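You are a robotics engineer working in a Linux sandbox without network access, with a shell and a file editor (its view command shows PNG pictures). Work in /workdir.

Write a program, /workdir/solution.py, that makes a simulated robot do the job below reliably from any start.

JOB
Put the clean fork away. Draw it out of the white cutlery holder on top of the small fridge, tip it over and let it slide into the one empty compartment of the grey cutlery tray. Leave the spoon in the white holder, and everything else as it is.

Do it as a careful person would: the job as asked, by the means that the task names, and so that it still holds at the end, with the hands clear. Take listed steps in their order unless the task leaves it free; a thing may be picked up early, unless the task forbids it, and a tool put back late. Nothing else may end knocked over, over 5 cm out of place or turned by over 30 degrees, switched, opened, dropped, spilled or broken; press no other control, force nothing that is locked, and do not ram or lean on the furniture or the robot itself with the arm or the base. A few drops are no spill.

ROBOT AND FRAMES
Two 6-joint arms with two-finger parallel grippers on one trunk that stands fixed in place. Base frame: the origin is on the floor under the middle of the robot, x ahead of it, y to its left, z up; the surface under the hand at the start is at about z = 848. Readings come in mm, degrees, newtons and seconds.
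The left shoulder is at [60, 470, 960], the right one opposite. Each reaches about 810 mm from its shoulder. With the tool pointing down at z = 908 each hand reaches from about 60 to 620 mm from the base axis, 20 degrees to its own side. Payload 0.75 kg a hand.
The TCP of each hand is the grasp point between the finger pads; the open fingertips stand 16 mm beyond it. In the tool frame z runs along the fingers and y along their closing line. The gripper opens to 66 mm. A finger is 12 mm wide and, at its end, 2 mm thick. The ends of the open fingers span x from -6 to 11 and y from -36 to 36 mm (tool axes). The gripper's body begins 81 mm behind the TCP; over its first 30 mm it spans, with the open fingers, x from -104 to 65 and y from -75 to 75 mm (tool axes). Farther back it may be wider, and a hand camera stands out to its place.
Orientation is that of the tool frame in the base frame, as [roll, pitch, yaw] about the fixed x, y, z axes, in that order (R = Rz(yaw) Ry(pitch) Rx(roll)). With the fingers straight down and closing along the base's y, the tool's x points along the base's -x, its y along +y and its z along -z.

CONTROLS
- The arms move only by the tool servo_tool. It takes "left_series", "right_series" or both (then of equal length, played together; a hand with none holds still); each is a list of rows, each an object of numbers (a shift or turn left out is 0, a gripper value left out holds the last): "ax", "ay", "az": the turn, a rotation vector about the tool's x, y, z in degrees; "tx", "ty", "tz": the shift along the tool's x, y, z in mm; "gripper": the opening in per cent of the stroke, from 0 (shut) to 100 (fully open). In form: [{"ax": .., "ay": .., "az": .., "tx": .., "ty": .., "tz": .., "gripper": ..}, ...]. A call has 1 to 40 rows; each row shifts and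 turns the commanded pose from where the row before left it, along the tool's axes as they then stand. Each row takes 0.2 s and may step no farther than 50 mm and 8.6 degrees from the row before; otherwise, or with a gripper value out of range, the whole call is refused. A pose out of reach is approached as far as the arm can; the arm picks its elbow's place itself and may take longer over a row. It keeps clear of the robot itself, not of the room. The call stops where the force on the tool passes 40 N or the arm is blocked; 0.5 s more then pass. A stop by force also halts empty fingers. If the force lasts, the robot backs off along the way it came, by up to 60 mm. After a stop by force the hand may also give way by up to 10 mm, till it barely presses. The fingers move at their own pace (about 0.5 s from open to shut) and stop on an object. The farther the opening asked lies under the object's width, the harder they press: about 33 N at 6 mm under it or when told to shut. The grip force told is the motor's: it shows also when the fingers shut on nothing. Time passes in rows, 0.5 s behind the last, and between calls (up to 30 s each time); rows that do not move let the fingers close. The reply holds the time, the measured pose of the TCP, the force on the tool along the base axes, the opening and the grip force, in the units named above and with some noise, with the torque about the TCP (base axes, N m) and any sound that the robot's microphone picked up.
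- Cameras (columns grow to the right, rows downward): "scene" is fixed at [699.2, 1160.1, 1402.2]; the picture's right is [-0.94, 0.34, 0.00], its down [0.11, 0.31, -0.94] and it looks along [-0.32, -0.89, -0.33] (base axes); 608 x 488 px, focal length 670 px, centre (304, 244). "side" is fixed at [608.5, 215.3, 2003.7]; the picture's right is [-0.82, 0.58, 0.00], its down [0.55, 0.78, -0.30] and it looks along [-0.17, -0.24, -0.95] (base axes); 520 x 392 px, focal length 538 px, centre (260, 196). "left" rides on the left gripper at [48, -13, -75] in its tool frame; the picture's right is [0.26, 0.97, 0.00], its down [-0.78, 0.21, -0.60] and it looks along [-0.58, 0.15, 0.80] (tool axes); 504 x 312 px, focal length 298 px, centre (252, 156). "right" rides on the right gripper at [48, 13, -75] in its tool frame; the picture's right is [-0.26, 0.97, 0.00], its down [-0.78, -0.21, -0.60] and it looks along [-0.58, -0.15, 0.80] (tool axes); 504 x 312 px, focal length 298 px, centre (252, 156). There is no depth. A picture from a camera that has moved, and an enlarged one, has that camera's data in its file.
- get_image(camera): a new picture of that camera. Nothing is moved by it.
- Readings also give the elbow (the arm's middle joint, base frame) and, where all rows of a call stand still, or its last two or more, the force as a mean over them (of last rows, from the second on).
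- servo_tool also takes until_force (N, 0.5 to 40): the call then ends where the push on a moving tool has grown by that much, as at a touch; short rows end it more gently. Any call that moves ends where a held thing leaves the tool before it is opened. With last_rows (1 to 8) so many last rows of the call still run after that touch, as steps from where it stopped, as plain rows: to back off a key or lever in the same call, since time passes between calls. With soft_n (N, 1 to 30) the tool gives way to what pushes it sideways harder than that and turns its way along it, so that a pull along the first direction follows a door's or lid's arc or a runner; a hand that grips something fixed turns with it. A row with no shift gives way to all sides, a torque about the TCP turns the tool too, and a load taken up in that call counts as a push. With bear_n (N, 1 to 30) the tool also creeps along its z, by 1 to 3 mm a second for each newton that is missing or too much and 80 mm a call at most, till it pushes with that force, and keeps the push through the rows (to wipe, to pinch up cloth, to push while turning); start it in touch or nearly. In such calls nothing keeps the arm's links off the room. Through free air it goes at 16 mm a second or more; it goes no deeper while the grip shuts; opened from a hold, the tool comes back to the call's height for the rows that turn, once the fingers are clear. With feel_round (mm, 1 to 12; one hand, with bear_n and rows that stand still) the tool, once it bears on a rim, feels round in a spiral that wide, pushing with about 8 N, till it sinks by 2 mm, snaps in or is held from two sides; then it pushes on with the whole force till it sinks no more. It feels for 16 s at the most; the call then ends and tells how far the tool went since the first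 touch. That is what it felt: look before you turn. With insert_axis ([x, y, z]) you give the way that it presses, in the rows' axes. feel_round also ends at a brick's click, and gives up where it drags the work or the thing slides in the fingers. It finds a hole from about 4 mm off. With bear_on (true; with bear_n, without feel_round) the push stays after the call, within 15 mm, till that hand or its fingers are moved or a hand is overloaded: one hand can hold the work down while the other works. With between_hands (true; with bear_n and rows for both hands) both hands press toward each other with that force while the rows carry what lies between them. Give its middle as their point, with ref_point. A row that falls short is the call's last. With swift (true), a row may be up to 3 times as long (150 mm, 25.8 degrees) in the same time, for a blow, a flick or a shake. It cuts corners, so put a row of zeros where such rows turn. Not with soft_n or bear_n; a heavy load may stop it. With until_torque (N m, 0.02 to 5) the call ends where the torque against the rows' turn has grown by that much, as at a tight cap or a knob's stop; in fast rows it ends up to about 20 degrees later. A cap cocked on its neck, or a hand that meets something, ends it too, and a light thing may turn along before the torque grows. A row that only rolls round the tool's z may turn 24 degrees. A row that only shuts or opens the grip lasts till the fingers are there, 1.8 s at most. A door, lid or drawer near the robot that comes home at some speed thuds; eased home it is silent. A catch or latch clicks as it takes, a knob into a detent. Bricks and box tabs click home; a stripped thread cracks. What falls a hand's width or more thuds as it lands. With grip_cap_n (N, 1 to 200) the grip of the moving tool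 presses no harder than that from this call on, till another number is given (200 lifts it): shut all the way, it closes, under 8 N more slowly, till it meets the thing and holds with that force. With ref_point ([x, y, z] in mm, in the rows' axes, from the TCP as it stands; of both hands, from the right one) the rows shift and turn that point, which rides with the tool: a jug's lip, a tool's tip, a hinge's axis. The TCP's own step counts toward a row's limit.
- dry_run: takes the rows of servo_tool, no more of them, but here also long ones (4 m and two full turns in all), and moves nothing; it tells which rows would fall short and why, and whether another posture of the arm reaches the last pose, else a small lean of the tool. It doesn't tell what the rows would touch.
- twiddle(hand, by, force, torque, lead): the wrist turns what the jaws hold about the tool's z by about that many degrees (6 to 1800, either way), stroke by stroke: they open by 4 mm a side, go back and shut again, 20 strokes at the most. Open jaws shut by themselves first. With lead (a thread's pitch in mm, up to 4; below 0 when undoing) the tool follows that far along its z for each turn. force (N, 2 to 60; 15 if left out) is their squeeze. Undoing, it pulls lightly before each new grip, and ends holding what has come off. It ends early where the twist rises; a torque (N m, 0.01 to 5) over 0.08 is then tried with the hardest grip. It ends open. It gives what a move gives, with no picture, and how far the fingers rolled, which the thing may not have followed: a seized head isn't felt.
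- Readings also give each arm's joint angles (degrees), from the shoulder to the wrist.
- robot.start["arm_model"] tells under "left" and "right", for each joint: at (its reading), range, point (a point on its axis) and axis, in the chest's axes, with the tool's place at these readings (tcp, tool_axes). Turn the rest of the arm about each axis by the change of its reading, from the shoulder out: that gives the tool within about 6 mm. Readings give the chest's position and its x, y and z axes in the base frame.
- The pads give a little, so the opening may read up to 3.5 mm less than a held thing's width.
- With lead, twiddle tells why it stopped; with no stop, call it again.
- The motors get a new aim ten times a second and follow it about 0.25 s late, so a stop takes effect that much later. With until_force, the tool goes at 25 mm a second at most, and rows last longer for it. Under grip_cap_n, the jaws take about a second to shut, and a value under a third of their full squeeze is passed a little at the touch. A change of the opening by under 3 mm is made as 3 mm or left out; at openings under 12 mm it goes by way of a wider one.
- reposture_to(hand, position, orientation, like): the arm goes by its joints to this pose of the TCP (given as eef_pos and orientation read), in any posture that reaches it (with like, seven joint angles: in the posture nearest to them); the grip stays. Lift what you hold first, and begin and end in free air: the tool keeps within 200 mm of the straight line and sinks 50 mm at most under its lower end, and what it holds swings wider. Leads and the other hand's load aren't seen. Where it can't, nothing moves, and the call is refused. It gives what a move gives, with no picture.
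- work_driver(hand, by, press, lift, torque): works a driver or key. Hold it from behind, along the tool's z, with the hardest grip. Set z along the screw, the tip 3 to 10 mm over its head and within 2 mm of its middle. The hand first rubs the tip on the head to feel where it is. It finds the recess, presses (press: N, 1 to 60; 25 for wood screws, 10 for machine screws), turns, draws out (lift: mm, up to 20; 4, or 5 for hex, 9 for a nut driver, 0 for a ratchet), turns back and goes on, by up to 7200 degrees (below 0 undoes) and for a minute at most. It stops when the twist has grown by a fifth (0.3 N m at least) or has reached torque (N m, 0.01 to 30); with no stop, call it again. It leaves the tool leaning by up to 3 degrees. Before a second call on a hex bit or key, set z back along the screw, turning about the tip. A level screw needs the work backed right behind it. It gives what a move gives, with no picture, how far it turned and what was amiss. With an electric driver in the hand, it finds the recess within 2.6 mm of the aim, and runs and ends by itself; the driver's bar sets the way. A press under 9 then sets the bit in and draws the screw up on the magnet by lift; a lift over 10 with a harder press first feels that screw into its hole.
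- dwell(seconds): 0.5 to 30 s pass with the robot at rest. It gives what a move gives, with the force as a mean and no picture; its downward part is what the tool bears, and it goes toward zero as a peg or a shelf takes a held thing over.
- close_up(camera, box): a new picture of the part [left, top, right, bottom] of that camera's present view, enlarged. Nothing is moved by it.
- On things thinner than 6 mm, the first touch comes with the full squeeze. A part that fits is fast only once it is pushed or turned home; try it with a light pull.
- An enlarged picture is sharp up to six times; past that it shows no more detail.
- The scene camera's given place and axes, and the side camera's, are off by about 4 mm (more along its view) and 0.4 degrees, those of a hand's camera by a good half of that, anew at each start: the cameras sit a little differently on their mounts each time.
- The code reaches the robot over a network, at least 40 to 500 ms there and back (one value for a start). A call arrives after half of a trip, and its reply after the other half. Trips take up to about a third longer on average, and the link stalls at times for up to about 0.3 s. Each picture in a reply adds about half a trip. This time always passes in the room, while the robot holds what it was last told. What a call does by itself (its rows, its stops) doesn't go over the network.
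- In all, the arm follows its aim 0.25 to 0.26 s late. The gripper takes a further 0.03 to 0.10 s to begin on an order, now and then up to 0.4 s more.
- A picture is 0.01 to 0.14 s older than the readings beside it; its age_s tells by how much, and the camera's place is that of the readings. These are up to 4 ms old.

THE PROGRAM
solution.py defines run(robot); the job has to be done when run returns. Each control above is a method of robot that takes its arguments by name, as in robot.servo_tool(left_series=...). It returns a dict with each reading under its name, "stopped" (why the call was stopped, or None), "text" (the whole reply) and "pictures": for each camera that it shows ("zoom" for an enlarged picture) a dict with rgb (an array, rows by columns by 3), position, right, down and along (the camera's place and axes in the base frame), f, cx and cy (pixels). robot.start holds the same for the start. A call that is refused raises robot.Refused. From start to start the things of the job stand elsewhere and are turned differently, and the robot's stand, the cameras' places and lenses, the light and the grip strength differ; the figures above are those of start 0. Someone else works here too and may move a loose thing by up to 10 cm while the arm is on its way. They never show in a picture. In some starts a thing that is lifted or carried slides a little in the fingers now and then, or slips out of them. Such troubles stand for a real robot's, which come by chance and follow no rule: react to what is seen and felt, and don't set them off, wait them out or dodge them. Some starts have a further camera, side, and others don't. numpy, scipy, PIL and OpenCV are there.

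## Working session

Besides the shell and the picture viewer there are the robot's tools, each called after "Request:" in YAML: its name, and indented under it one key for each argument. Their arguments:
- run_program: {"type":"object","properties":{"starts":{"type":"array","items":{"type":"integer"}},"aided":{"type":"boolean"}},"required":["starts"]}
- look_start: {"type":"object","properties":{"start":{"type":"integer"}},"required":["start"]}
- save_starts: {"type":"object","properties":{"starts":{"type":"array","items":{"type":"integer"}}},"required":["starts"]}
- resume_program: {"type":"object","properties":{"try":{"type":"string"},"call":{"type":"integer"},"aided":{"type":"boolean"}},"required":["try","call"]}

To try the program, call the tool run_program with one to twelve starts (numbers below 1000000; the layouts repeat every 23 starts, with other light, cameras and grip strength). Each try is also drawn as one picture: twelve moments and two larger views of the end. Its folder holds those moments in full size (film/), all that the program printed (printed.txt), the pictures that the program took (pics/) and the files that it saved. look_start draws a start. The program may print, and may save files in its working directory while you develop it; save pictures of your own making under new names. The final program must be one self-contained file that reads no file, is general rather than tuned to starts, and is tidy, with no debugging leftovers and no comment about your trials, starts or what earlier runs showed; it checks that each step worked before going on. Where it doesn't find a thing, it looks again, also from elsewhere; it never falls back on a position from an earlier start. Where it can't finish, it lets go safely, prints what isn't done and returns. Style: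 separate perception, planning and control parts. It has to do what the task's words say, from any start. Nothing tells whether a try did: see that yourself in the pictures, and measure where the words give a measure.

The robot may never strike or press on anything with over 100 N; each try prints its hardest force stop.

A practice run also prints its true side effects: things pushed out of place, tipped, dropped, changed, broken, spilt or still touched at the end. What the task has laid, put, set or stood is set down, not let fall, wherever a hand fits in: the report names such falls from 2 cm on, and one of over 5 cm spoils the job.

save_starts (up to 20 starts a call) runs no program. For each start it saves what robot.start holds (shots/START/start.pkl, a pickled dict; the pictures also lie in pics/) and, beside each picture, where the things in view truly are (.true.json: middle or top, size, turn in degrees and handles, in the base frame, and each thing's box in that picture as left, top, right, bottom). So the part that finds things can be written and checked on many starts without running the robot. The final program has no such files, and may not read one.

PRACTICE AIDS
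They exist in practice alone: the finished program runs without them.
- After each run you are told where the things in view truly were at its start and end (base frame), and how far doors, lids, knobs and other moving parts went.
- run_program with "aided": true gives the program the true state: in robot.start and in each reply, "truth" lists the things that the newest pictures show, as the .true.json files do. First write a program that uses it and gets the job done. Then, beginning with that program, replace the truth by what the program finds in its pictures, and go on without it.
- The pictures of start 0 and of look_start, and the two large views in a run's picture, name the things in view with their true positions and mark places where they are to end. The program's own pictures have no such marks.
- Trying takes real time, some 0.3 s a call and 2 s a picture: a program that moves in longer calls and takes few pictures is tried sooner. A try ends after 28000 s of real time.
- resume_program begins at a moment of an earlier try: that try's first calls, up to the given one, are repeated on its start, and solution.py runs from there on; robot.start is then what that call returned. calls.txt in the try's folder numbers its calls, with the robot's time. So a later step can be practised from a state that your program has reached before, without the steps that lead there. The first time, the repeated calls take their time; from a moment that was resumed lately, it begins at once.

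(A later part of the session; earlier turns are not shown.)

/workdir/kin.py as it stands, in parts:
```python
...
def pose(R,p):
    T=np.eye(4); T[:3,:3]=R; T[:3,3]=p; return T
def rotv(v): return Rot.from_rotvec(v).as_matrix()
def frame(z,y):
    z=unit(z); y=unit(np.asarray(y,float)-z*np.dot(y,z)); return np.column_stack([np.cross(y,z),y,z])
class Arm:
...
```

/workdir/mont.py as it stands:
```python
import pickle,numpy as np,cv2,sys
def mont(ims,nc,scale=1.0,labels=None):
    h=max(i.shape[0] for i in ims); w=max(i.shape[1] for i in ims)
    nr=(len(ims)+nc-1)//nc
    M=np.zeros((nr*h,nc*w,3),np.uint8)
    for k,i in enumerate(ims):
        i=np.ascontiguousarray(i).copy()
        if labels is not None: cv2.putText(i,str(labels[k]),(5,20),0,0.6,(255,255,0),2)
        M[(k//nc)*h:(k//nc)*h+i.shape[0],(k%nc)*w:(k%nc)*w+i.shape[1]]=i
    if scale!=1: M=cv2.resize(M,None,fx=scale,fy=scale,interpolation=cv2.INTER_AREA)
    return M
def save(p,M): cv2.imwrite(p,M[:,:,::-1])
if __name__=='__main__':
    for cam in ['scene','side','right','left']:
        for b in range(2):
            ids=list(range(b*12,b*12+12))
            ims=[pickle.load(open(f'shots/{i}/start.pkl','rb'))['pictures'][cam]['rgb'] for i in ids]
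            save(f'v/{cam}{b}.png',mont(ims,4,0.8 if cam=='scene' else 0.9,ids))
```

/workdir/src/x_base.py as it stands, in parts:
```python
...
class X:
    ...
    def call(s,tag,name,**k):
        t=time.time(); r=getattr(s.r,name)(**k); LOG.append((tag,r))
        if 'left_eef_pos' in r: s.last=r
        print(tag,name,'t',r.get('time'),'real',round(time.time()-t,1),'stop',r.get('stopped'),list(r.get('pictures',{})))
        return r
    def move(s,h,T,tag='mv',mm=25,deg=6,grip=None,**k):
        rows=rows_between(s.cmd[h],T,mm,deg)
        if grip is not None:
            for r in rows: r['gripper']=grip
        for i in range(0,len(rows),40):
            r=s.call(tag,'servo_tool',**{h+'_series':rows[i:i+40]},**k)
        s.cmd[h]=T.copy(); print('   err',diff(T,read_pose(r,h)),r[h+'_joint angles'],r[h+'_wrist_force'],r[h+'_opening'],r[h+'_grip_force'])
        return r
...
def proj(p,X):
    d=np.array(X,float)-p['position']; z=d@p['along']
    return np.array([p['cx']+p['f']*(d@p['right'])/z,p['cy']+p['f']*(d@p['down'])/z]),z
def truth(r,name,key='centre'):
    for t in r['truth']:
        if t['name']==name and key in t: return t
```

```bash
cd /workdir; ls -R runs | head -60; head -c 3500 runs/003_start19/printed.txt; cat runs/003_start19/calls.txt | cut -c1-200; cat > showlog.py <<'E'
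import sys
from mont import *
def load(d): return pickle.load(open(d+'/log.pkl','rb'))
if __name__=='__main__':
    L=load(sys.argv[1]); ims=[];lab=[]
    for k,(t,r) in enumerate(L[1:],1):
        for c,p in r.get('pictures',{}).items(): ims.append(p['rgb']);lab.append(f'{k} {t}')
    save('v/a.png',mont(ims,int(sys.argv[2]) if len(sys.argv)>2 else 3,1,lab))
E
python3 showlog.py runs/003_start19
```

```text
runs:
003_start19

runs/003_start19:
calls.txt
film
film.png
log.pkl
pics
printed.txt
solution.py

runs/003_start19/film:
00_0s.png
01_0s.png
02_6s.png
03_6s.png
04_6s.png
05_15s.png
06_15s.png
07_22s.png
08_22s.png
09_22s.png
10_24s.png
11_24s.png

runs/003_start19/pics:
000_left.json
000_left.png
000_right.json
000_right.png
000_scene.json
000_scene.png
000_side.json
000_side.png
008_left.json
008_left.png
010_left.json
010_left.png
011_zoom.json
011_zoom.png
014_left.json
014_left.png
016_left.json
016_left.png
017_zoom.json
017_zoom.png
018_zoom.json
018_zoom.png
019_zoom.json
019_zoom.png
021_right.json
021_right.png
024_right.json
024_right.png
026_right.json
026_right.png
dict_keys(['stopped', 'text', 'time', 'left_eef_pos', 'left_orientation', 'left_wrist_force', 'left_torque', 'left_opening', 'left_grip_force', 'left_joint angles', 'left_elbow', 'right_eef_pos', 'right_orientation', 'right_wrist_force', 'right_torque', 'right_opening', 'right_grip_force', 'right_joint angles', 'right_elbow', 'chest position', 'chest axes', 'truth', 'pictures', 'arm_model'])
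still servo_tool t 0.8 real 0.7 stop None []
   err [ 0.4  0.1  0.1  0.1 -0.1 -0. ] [50.1, 6.8, 0.0, 78.4, -0.1, 95.5, 50.0] [-1.7, 3.0, -2.6] 66.0 0.1
still servo_tool t 1.6 real 0.6 stop None []
   err [ 0.4  0.1  0.1  0.1 -0.1 -0. ] [50.1, 6.8, 0.0, 78.4, -0.1, 95.5, 50.0] [-1.2, 3.0, -1.8] 66.0 0.1
still servo_tool t 2.5 real 0.7 stop None []
   err [ 0.4  0.   0.2  0.1 -0.1 -0. ] [50.1, 6.8, 0.0, 78.4, -0.1, 95.5, 50.0] [-1.5, 2.7, -2.4] 66.0 0.1
time: 2.5
left_eef_pos: [311.4, 170.2, 1076.3]
left_orientation: [179.4, -0.3, 180.0]
left_wrist_force: [-1.5, 2.7, -2.4]
left_mean force: [-1.5, 2.92, -2.25]
left_torque: [-0.11, -0.01, -0.01]
left_opening: 66.0
left_grip_force: 0.1
left_joint angles: [50.1, 6.8, 0.0, 78.4, -0.1, 95.5, 50.0]
left_elbow: [121.0, 397.0, 1250.9]
right_eef_pos: [269.5, -107.2, 1076.2]
right_orientation: [-179.5, -0.3, -179.8]
right_wrist_force: [-2.9, -5.6, -4.4]
right_mean force: [-3.21, -5.89, -4.51]
right_torque: [0.22, -0.06, 0.02]
right_opening: 66.0
right_grip_force: 0.0
right_joint angles: [59.9, 12.5, 0.0, 70.6, 0.1, 97.5, 59.7]
right_elbow: [122.2, -363.9, 1239.9]
left joints allow a turn about the tool's z of: [220.0, -120.0]
chest position: [-0.1, -0.0, 960.3]
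chest axes: [[1.0, 0.0, 0.0], [0.0, 1.0, 0.0], [0.0, 0.0, 1.0]]
L150 servo_tool t 5.9 real 2.6 stop None []
   err [-1.8  0.4  3.7 -0.1 -0.7 -0.7] [1.0, 8.3, 0.0, 94.5, 68.7, 75.9, 67.1] [1.7, 0.3, 4.8] 66.0 0.0
still servo_tool t 6.8 real 1.0 stop None []
   err [-1.1  0.6  3.9 -0.5 -0.5 -0.5] [0.9, 8.3, 0.0, 94.6, 69.1, 75.8, 67.1] [2.2, 0.4, 4.8] 66.0 0.1
still servo_tool t 7.6 real 0.5 stop None []
   err [-1.1  0.7  3.7 -0.5 -0.5 -0.4] [0.9, 8.3, 0.0, 94.6, 69.2, 75.8, 67.1] [1.1, -0.3, 5.5] 66.0 0.1
img get_image t None real 0.7 stop None ['left']
taken
dict_keys(['stopped', 'text', 'taken', 'truth', 'pictures'])
L70 servo_tool t 9.2 real 1.1 stop None []
   err [ 0.5  0.6  6.1 -0.6 -0.4 -0.1] [10.9, 14.7, 0.0, 95.5, 73.5, 64.2, 63.3] [2.0, 0.8, 4.0] 66.0 0.0
img get_image t None real 0.7 stop None ['left']
zoom close_up t None real 0.6 stop None ['zoom']
2.52 times; it has an f, cx and cy of its own
{'position': array([ 491. ,  258.1, 1127.4]), 'right': array([-0.9862, -0.1654,  0.0066]), 'down': array([-0.146 ,  0.8504, -0.5056]), 'along': array([ 0.0781, -0.4996, -0.8628]), 'f': 748.9, 'cx': 249.5, 'cy': 334.6, 'age_s': 0.111} (312, 504, 3)
Lb servo_tool t 15.2 real 3.7 stop None []
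   err [ 2.6 -0.2 -7.   0.2  1.1  0.5] [36.0, -4.6, 0.0, 115.7, -3.1, 10.2, 4.0] [12.2, -8.3, 1.8] 66.0 0.0
img get_image t None real 1.0 stop None ['left']
Lc servo_tool t 17.4 real 1.5 stop None []
   err [-2.3  2.8  1.4 -0.1  0.1 -0.2] [56.7, 3.1, 0.0, 111.0, -79.3, 45.5, 103.5] [-5.4, 10.0, -2.7] 66.0 0.1
img get_image t None real 0.6 stop None ['left']
zoom close_up t None real 0.6 stop None ['zoom']
zoom close_up t None real 0.9 stop None ['zoom']
zoom close_up t None real 0.7 stop None ['zoom']
Ra servo_tool t 19.8 real 1.5 stop None []
   err [-2.  -3.1  0.6  0.2 -0.1 -0.1] [45.2, 19.7, 0.0, 52.5, 0.1, 107.6, 45.4] [-16.7, -16.8, -15.4] 66.0 0.1
img get_image 1 0.8 s servo_tool
2 1.6 s servo_tool
3 2.5 s servo_tool
4 5.9 s servo_tool
5 6.8 s servo_tool
6 7.6 s servo_tool
7 7.7 s get_image
8 9.2 s servo_tool
9 9.3 s get_image
10 9.5 s close_up
11 15.2 s servo_tool
12 15.4 s get_image
13 17.4 s servo_tool
14 17.5 s get_image
15 17.7 s close_up
16 17.9 s close_up
17 18.1 s close_up
18 19.8 s servo_tool
19 20.0 s get_image
20 22.3 s servo_tool
21 22.4 s get_image
22 23.7 s servo_tool
23 23.8 s get_image
```

View /workdir/v/a.png

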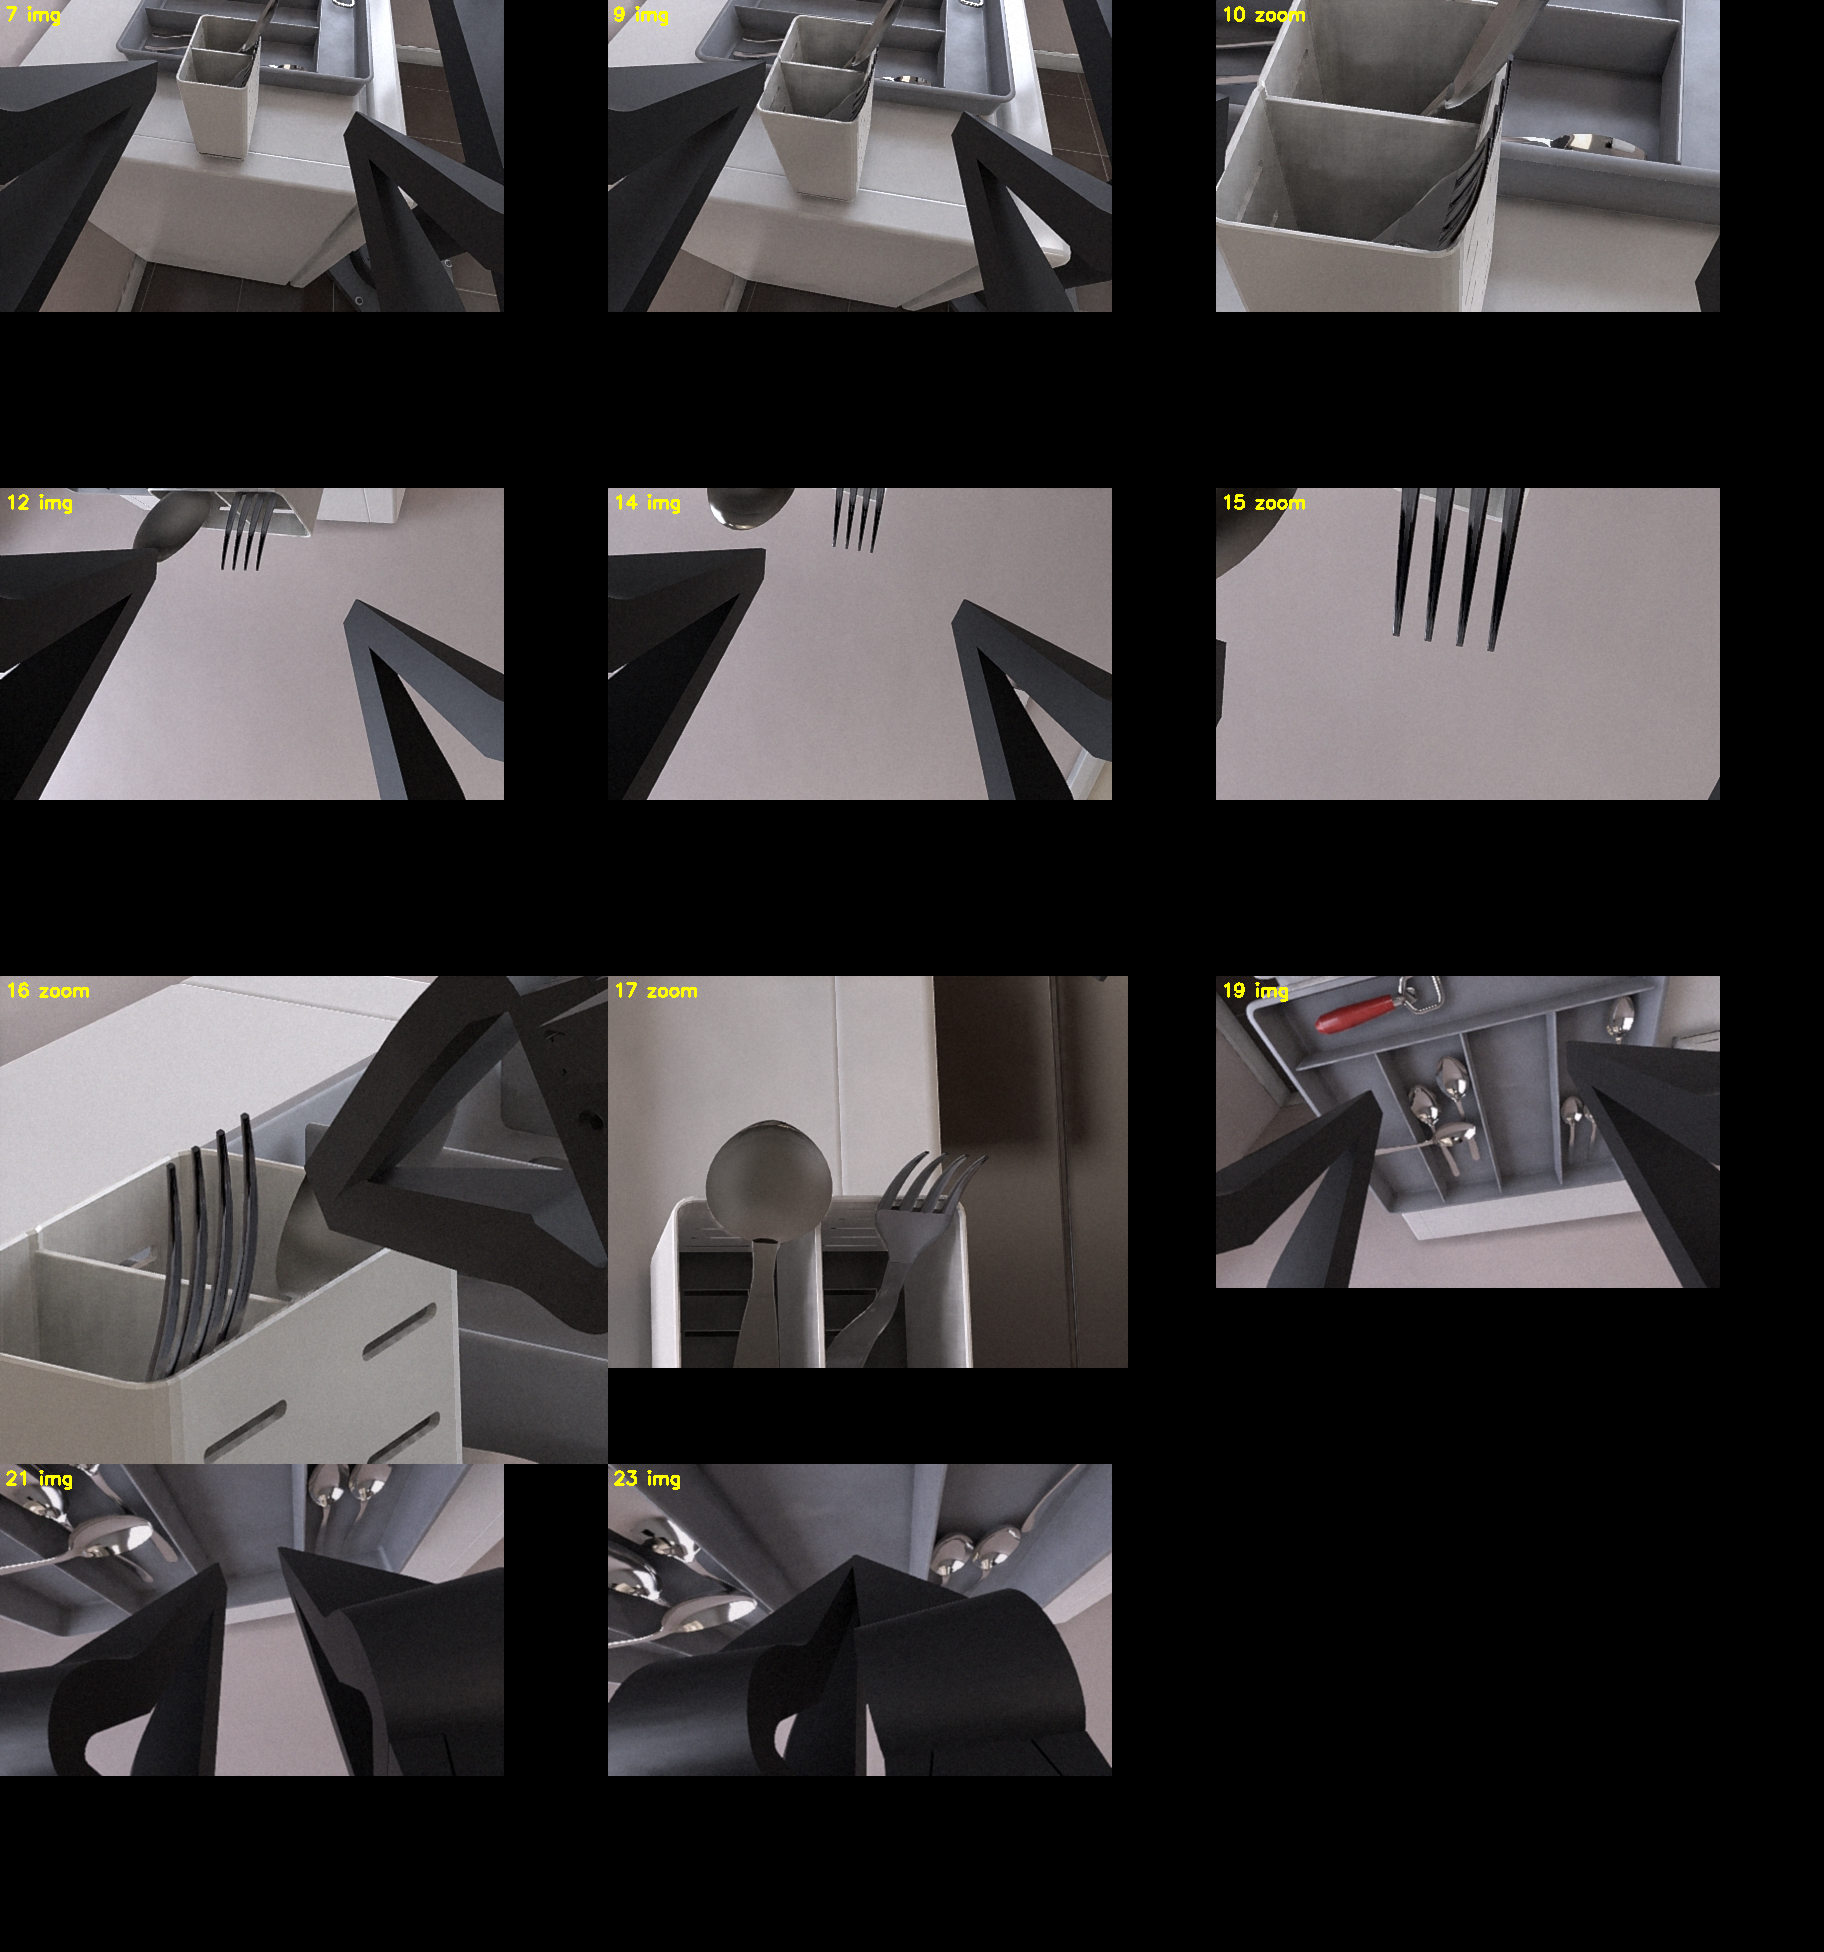

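```bash
cd /workdir; cat >> src/x_base.py <<'E'
def zoom_at(x,cam,P,half_mm,tag='zoom',pic=None):
    p=pic or x.r.start['pictures'][cam]; uv,z=proj(p,P); h,w=p['rgb'].shape[:2]
    a=max(half_mm*p['f']/z,w/12); b=a*h/w
    u=np.clip(uv[0],a,w-a); v=np.clip(uv[1],b,h-b)
    return x.call(tag,'close_up',camera=cam,box=[int(u-a),int(v-b),int(u+a),int(v+b)])
E
cat > src/e2.py <<'E'
def run(robot):
    x=X(robot)
    try:
        f=np.array(truth(robot.start,'fork')['centre'])+[-27,10,62]
        c=np.array(truth(robot.start,'cutlery tray')['centre'])
        for dx in(-110,110):
            for dy in(-120,120):
                zoom_at(x,'side',c+[dx,dy,20],140,'tray')
        zoom_at(x,'scene',c+[-100,120,20],140,'tray')
        zoom_at(x,'scene',f+[27,-20,-80],130,'holder')
        zoom_at(x,'side',f+[27,-20,-40],80,'holder')
        R=frame((.05,-.9,-.4),(-1,0,-.2))
        r=x.move('left',pose(R,f-R[:,2]*100+[0,0,30]),'L100',40,8)
        r=x.call('img','get_image',camera='left')
        r=x.move('left',pose(R,f-R[:,2]*40+[3,0,-3]),'L40',grip=70)
        r=x.call('img','get_image',camera='left')
        r=x.move('left',pose(R,f-R[:,2]*5+[3,0,-3]),'L0',10)
        r=x.call('img','get_image',camera='left')
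        zoom_at(x,'scene',f,80); zoom_at(x,'side',f,80)
        r=x.move('left',x.cmd['left'],'shut',grip=0)
        r=x.call('img','get_image',camera='left'); print(truth(r,'fork'),truth(r,'cutlery holder'))
        zoom_at(x,'scene',f,80)
        r=x.move('left',pose(R,f-R[:,2]*5+[-25,10,160]),'lift',10); print(r['text'])
        r=x.call('img','get_image',camera='left'); print(truth(r,'fork'),truth(r,'cutlery holder'))
        zoom_at(x,'scene',f+[0,0,90],130); zoom_at(x,'side',f+[0,0,90],130)
        R=frame((.75,.55,-.35),(-.55,.75,0))
        r=x.move('right',pose(R,f+[0,0,90]-R[:,2]*170),'Ra')
        r=x.call('img','get_image',camera='right'); print(truth(r,'fork'))
        zoom_at(x,'right',f+[0,0,90],130,pic=r['pictures']['right'])
    finally: x.save()
E
cat kin.py src/x_base.py src/e2.py > solution.py
python3 - <<'E'
import re
s=open('showlog.py').read()
s=s.replace("ims.append(p['rgb']);lab.append(f'{k} {t}')","\n            if len(sys.argv)<=3 or k in eval(sys.argv[3]): ims.append(p['rgb']);lab.append(f'{k} {t}')")
open('showlog.py','w').write(s)
E
```

```text
(no output)
```

Request:
run_program:
  starts: [19]
  aided: true

```text
start 19: the program ran to its end; ended at 18 s after 25 calls; force stops 0; side effects: table fork is still touched; picture: runs/004_start19/film.png
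truly, at the start (base frame, mm): fork middle [535.0, 136.0, 947.0], turned 160.0 degrees; cutlery tray top [574.0, -122.0, 854.0], turned 90.0 degrees; tablespoon middle [533.0, 95.0, 951.0], turned -175.0 degrees; cutlery holder middle [541.0, 110.0, 917.0], turned 90.0 degrees; bottle opener middle [399.0, -250.0, 866.0], turned 94.0 degrees; teaspoon middle [515.0, -1.0, 861.0], turned -180.0 degrees; spoon middle [561.0, -197.0, 863.0], turned 179.0 degrees; cutlery tray middle [541.0, -170.0, 870.0], turned 90.0 degrees; spoon middle [591.0, -240.0, 863.0], turned -179.0 degrees; spoon middle [575.0, -278.0, 885.0], turned 89.0 degrees; teaspoon middle [631.0, -52.0, 861.0], turned -180.0 degrees; teaspoon middle [633.0, -22.0, 861.0], turned -180.0 degrees
truly, at the end (base frame, mm): fork middle [511.0, 144.0, 1091.0], turned 156.0 degrees; cutlery tray top [574.0, -122.0, 854.0], turned 90.0 degrees; tablespoon middle [533.0, 95.0, 951.0], turned -175.0 degrees; cutlery holder middle [541.0, 110.0, 917.0], turned 90.0 degrees; teaspoon middle [515.0, -1.0, 861.0], turned -180.0 degrees; teaspoon middle [633.0, -22.0, 861.0], turned -180.0 degrees; teaspoon middle [631.0, -52.0, 861.0], turned -180.0 degrees; cutlery tray middle [541.0, -170.0, 870.0], turned 90.0 degrees; spoon middle [561.0, -197.0, 863.0], turned 179.0 degrees
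  1.9  1.8 -0.1  0.2 -0.2] [17.1, 25.5, 0.0, 87.0, 73.6, 63.6, 64.2] [-14.6, 5.8, -0.5] 46.0 0.0
img get_image t None real 0.7 stop None ['left']
zoom close_up t None real 0.7 stop None ['zoom']
zoom close_up t None real 0.6 stop None ['zoom']
shut servo_tool t 9.6 real 1.0 stop None []
   err [-0.6  1.1  2.2 -0.2 -0.  -0.1] [17.1, 25.6, 0.0, 86.7, 73.7, 63.6, 64.1] [-13.8, 4.3, -0.4] 2.9 32.7
img get_image t None real 0.7 stop None ['left']
{'name': 'fork', 'centre': [537.0, 136.0, 948.0], 'size': [172.0, 25.0, 13.0], 'yaw': 158.0, 'tilt': 69, 'foot_top_z': [865.0, 1032.0]} {'name': 'cutlery holder', 'centre': [541.0, 110.0, 917.0], 'size': [95.0, 64.0, 134.0], 'yaw': 90.0, 'tilt': 0, 'foot_top_z': [850.0, 984.0]}
zoom close_up t None real 0.9 stop None ['zoom']
lift servo_tool t 14.1 real 3.7 stop None []
   err [  5.3  -1.2 -18.2   0.3   2.1  -0.1] [17.0, 16.1, 0.0, 73.3, 64.3, 72.9, 89.3] [-0.2, -1.3, -8.5] 2.7 32.7
time: 14.1
left_eef_pos: [488.0, 159.4, 1152.8]
left_orientation: [-160.2, -64.0, -109.7]
left_wrist_force: [-0.2, -1.3, -8.5]
left_torque: [-0.2, -0.12, 0.32]
left_opening: 2.7
left_grip_force: 32.7
left_joint angles: [17.0, 16.1, 0.0, 73.3, 64.3, 72.9, 89.3]
left_elbow: [193.9, 428.9, 1232.0]
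right_eef_pos: [269.5, -107.3, 1076.1]
right_orientation: [-179.5, -0.3, -179.8]
right_wrist_force: [2.4, 4.2, 2.7]
right_torque: [-0.04, 0.09, -0.02]
right_opening: 66.0
right_grip_force: 0.0
right_joint angles: [60.0, 12.5, 0.0, 70.6, 0.0, 97.5, 59.7]
right_elbow: [122.1, -363.0, 1240.1]
left joints allow a turn about the tool's z of: [260.0, -80.0]
chest position: [-0.1, -0.0, 960.3]
chest axes: [[1.0, 0.0, 0.0], [0.0, 1.0, 0.0], [0.0, 0.0, 1.0]]
img get_image t None real 1.1 stop None ['left']
{'name': 'fork', 'centre': [511.0, 144.0, 1089.0], 'size': [172.0, 25.0, 13.0], 'yaw': 156.0, 'tilt': 72, 'foot_top_z': [1004.0, 1173.0]} {'name': 'cutlery holder', 'centre': [541.0, 110.0, 917.0], 'size': [95.0, 64.0, 134.0], 'yaw': 90.0, 'tilt': 0, 'foot_top_z': [850.0, 984.0]}
zoom close_up t None real 0.8 stop None ['zoom']
zoom close_up t None real 0.7 stop None ['zoom']
Ra servo_tool t 18.1 real 3.4 stop None []
   err [-2.3 -1.   7.8  0.6 -0.2 -0.1] [67.9, 16.5, 0.0, 72.5, -54.0, 37.5, 60.0] [-0.2, 4.8, 6.4] 66.0 0.0
img get_image t None real 0.8 stop None ['right']
{'name': 'fork', 'centre': [511.0, 144.0, 1091.0], 'size': [172.0, 25.0, 13.0], 'yaw': 156.0, 'tilt': 72, 'foot_top_z': [1006.0, 1175.0]}
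zoom close_up t None real 0.6 stop None ['zoom']
```

```bash
cd /workdir; python3 showlog.py runs/004_start19 3 "range(1,8)"; cp v/a.png v/b.png;  python3 showlog.py runs/004_start19 3 "[9,13,14,15,17,18,21,24,25]"; grep err runs/004_start19/printed.txt
```

```text
   err [-2.7  0.9  6.4 -0.1 -0.7 -0.6] [6.5, 16.2, 0.0, 86.3, 68.3, 76.5, 69.7] [1.6, 0.9, 5.1] 66.0 0.1
   err [ 0.2  1.9  4.7 -0.3 -0.3 -0. ] [13.2, 22.7, 0.0, 88.2, 72.3, 67.3, 64.2] [1.7, 1.0, 5.6] 46.0 0.0
   err [-1.6  1.9  1.8 -0.1  0.2 -0.2] [17.1, 25.5, 0.0, 87.0, 73.6, 63.6, 64.2] [-14.6, 5.8, -0.5] 46.0 0.0
   err [-0.6  1.1  2.2 -0.2 -0.  -0.1] [17.1, 25.6, 0.0, 86.7, 73.7, 63.6, 64.1] [-13.8, 4.3, -0.4] 2.9 32.7
   err [  5.3  -1.2 -18.2   0.3   2.1  -0.1] [17.0, 16.1, 0.0, 73.3, 64.3, 72.9, 89.3] [-0.2, -1.3, -8.5] 2.7 32.7
   err [-2.3 -1.   7.8  0.6 -0.2 -0.1] [67.9, 16.5, 0.0, 72.5, -54.0, 37.5, 60.0] [-0.2, 4.8, 6.4] 66.0 0.0
```

View /workdir/v/b.png

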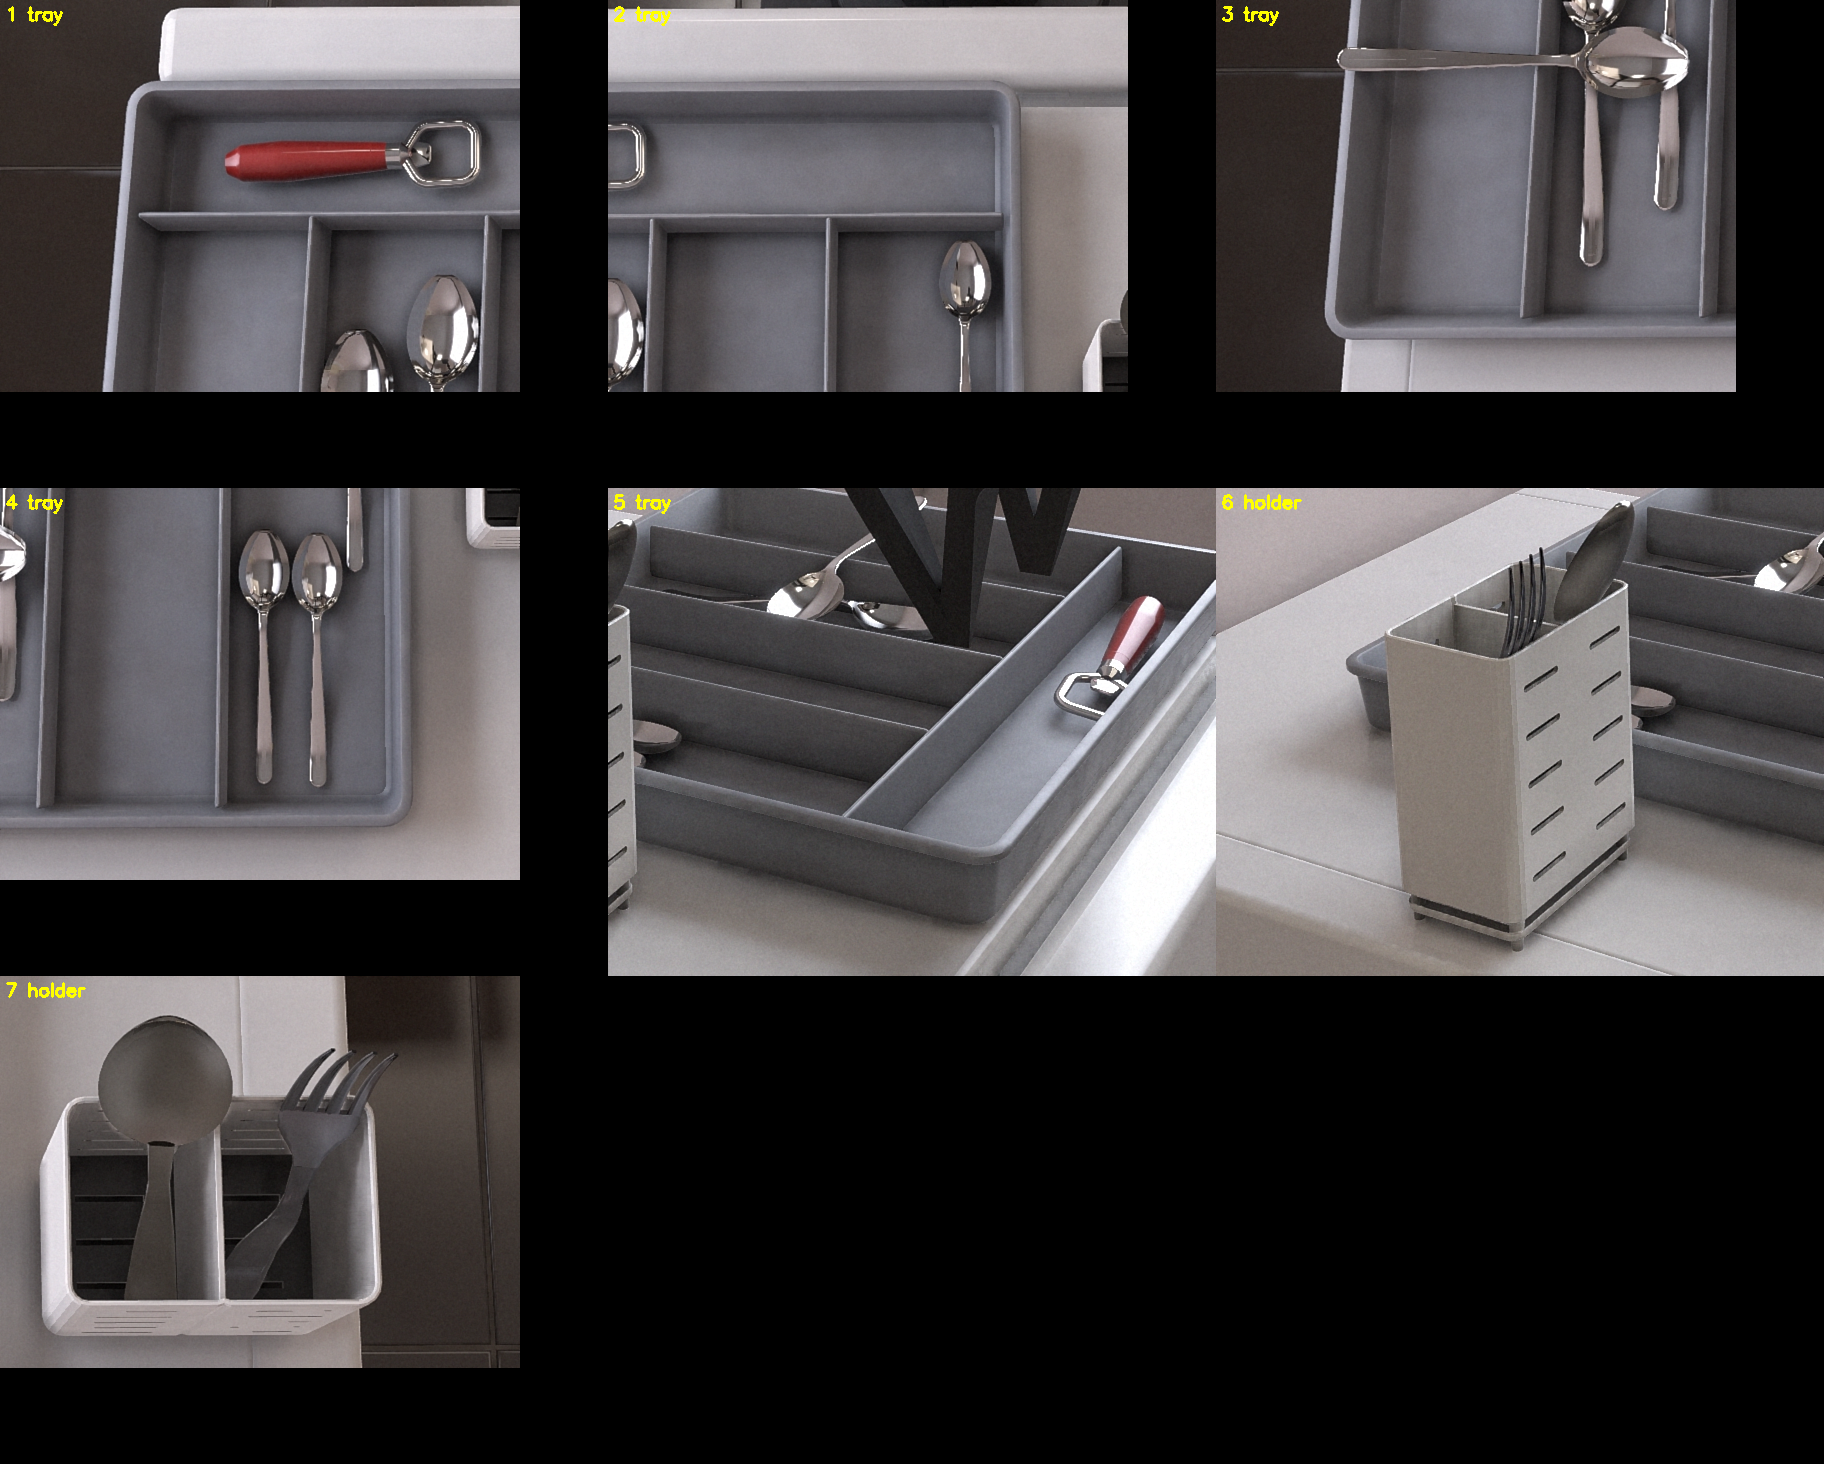

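View /workdir/v/a.png

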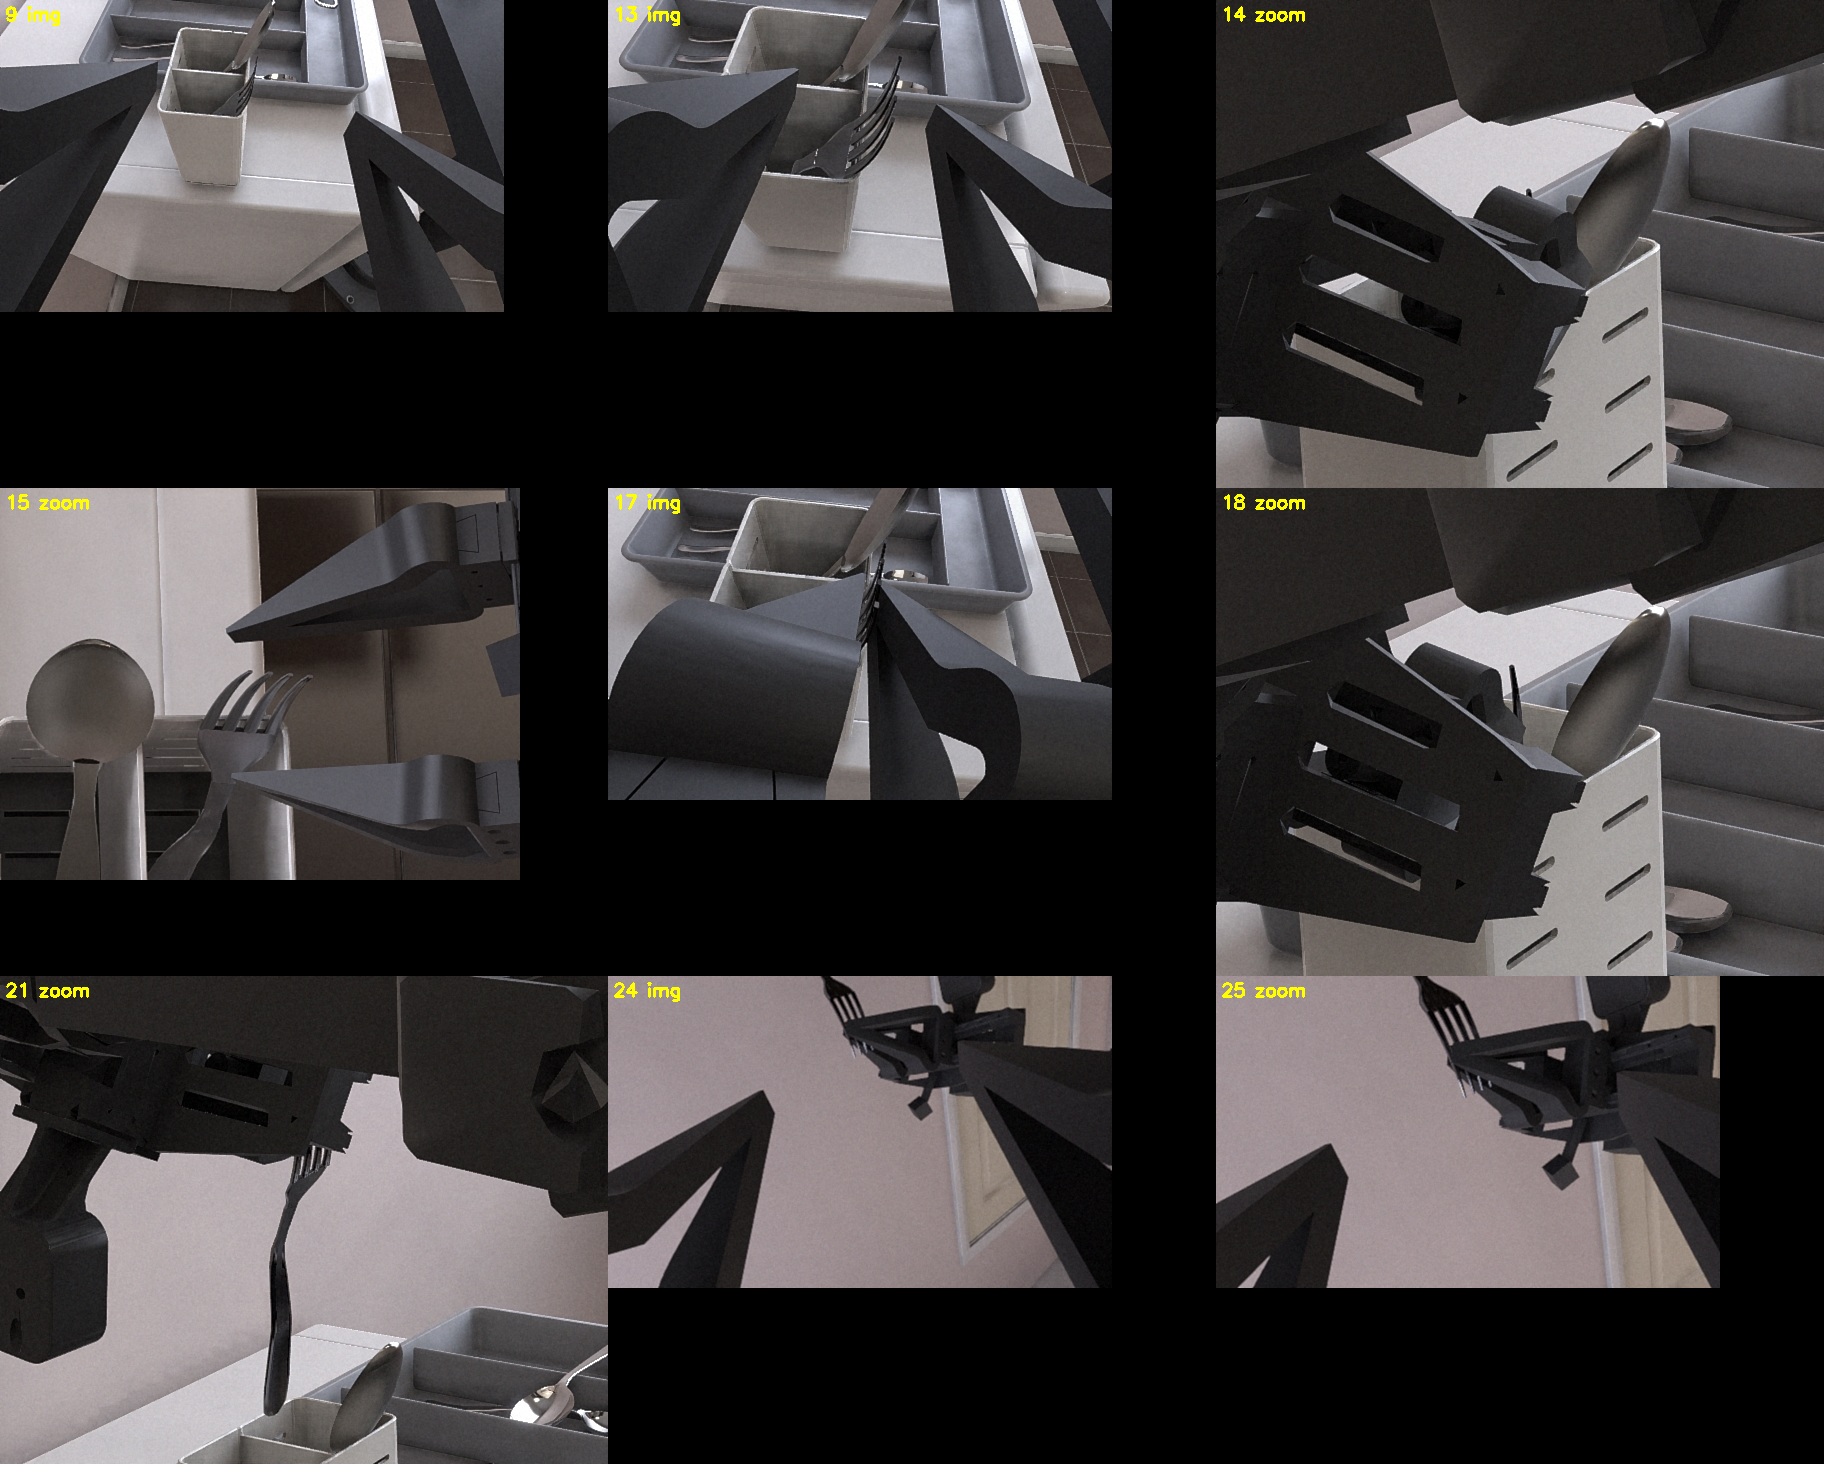

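```bash
cd /workdir; cat > t2.py <<'E'
from kin import *; from crop import *
from showlog import load
np.set_printoptions(precision=0,suppress=True,linewidth=150)
Lg=load('runs/004_start19'); print([ (t,'truth' in r, len(r.get('truth',[]))) for t,r in Lg][7:22])
s=pickle.load(open('shots/0/start.pkl','rb'))
L=Arm(s,'left');R=Arm(s,'right')
def ik(A,T,q0): 
    q,e=A.ik(T,q0); return q,round(e)
for az,el,roll in [(45,10,30),(35,10,30),(45,20,30),(35,25,35),(30,35,30),(45,30,20),(45,0,40)]:
  for P in [(520,-30,1120),(480,-60,1120)]:
    az_,el_,ro_=np.radians([az,el,roll])
    a=np.array([np.cos(az_)*np.cos(el_),np.sin(az_)*np.cos(el_),np.sin(el_)])
    w0=np.array([-np.sin(az_),np.cos(az_),0]); w=rotv(a*ro_)@w0   # toward the left hand
    up=np.cross(a,w)
    zL=-0.51*a-0.86*w; TL=pose(frame(zL,up),P)
    G=np.array(P)-a*95
    out=[ik(L,TL,[20,20,80,70,70,0])]
    for th,sg in((30,1),(-10,1),(25,-1)):
        zR=-up*np.cos(np.radians(th))+a*np.sin(np.radians(th))
        out.append(ik(R,pose(frame(zR,sg*w),G),[45,10,80,30,50,0 if sg>0 else -150]))
    print(az,el,roll,P,G,*[f'{q}{e}' for q,e in out])
E
python3 t2.py
```

```text
[('holder', True, 12), ('L100', True, 12), ('img', True, 12), ('L40', True, 12), ('img', True, 12), ('L0', True, 12), ('img', True, 12), ('zoom', True, 12), ('zoom', True, 12), ('shut', True, 12), ('img', True, 12), ('zoom', True, 12), ('lift', True, 12), ('img', True, 12), ('zoom', True, 12)]
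45 10 30 (520, -30, 1120) [ 454.  -96. 1104.] [  39.   41.   34.   37.   57. -126.]0 [ 31.  14.  77.  41.  59. -20.]0 [ 33.  54.   2.  34. 126.   2.]38 [  31.   17.   70.   38.   67. -175.]76
45 10 30 (480, -60, 1120) [ 414. -126. 1104.] [  44.   37.   41.   34.   51. -123.]0 [ 31.   4.  90.  43.  57. -23.]0 [ 33.  39.  28.  33. 118.  -3.]0 [  31.    7.   84.   40.   64. -175.]88
35 10 30 (520, -30, 1120) [ 443.  -84. 1104.] [  37.   49.   19.   43.   69. -131.]7 [36. 10. 82. 34. 49. -6.]0 [ 35.  53.   2.  34. 121.  13.]22 [  36.   13.   76.   32.   57. -175.]34
35 10 30 (480, -60, 1120) [ 403. -114. 1104.] [  42.   46.   25.   41.   65. -129.]0 [36.  1. 94. 35. 47. -9.]0 [ 35.  31.  42.  31. 107.   3.]0 [  36.    3.   89.   33.   54. -175.]42
45 20 30 (520, -30, 1120) [ 457.  -93. 1088.] [  41.   43.   29.   26.   60. -125.]0 [ 31.  12.  88.  54.  47. -37.]0 [ 33.  54.   2.  35. 118.  -2.]7 [  31.   14.   82.   48.   54. -175.]129
45 20 30 (480, -60, 1120) [ 417. -123. 1088.] [  46.   38.   36.   23.   55. -121.]0 [ 30.   2. 100.  57.  46. -41.]0 [ 32.  27.  52.  31.  99. -15.]0 [  30.    4.   95.   51.   52. -175.]142
35 25 35 (520, -30, 1120) [ 449.  -79. 1080.] [ 40.  50.  14.  25.  75. 175.]190 [ 35.   9.  97.  67.  33. -44.]0 [33. 33. 45. 35. 90. -9.]0 [  34.   10.   93.   58.   39. -175.]142
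35 25 35 (480, -60, 1120) [ 409. -109. 1080.] [ 46.  50.  11.  22.  74. 175.]209 [ 34.  -0. 109.  71.  32. -49.]0 [ 33.  20.  67.  35.  84. -14.]0 [  34.    1.  104.   61.   38. -175.]156
30 35 30 (520, -30, 1120) [ 453.  -69. 1066.] [ 41.  46.  21.  25.  69. 175.]157 [ 40.   8. 105. 100.  17. -81.]0 [ 36.  24.  64.  29.  69. -11.]0 [  39.    9.  101.   75.   19. -175.]212
30 35 30 (480, -60, 1120) [ 413.  -99. 1066.] [ 46.  49.  14.  21.  71. 175.]169 [ 40.  -0. 116. 109.  17. -90.]0 [ 36.  13.  80.  30.  64. -13.]0 [  39.   -0.  112.   82.   19. -175.]238
45 30 20 (520, -30, 1120) [ 462.  -88. 1072.] [ 42.  35.  45.  28.  46. 175.]151 [ 34.   9.  97.  64.  30. -56.]0 [ 36.  31.  47.  23.  87. -15.]0 [  34.   10.   93.   52.   35. -175.]173
45 30 20 (480, -60, 1120) [ 422. -118. 1072.] [ 47.  33.  49.  23.  42. 175.]172 [ 34.  -0. 109.  68.  29. -61.]0 [ 35.  18.  68.  23.  80. -18.]0 [  34.    1.  105.   56.   34. -175.]188
45 0 40 (520, -30, 1120) [ 453.  -97. 1120.] [  37.   49.   18.   38.   71. -111.]10 [29. 20. 63. 44. 75. -8.]0 [ 31.  55.   2.  45. 126.  10.]56 [  29.   25.   55.   43.   83. -175.]37
45 0 40 (480, -60, 1120) [ 413. -127. 1120.] [  42.   48.   19.   35.   68. -107.]0 [ 28.  10.  79.  45.  72. -13.]0 [ 31.  51.   8.  48. 126.  12.]23 [  28.   13.   73.   44.   79. -175.]54
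```

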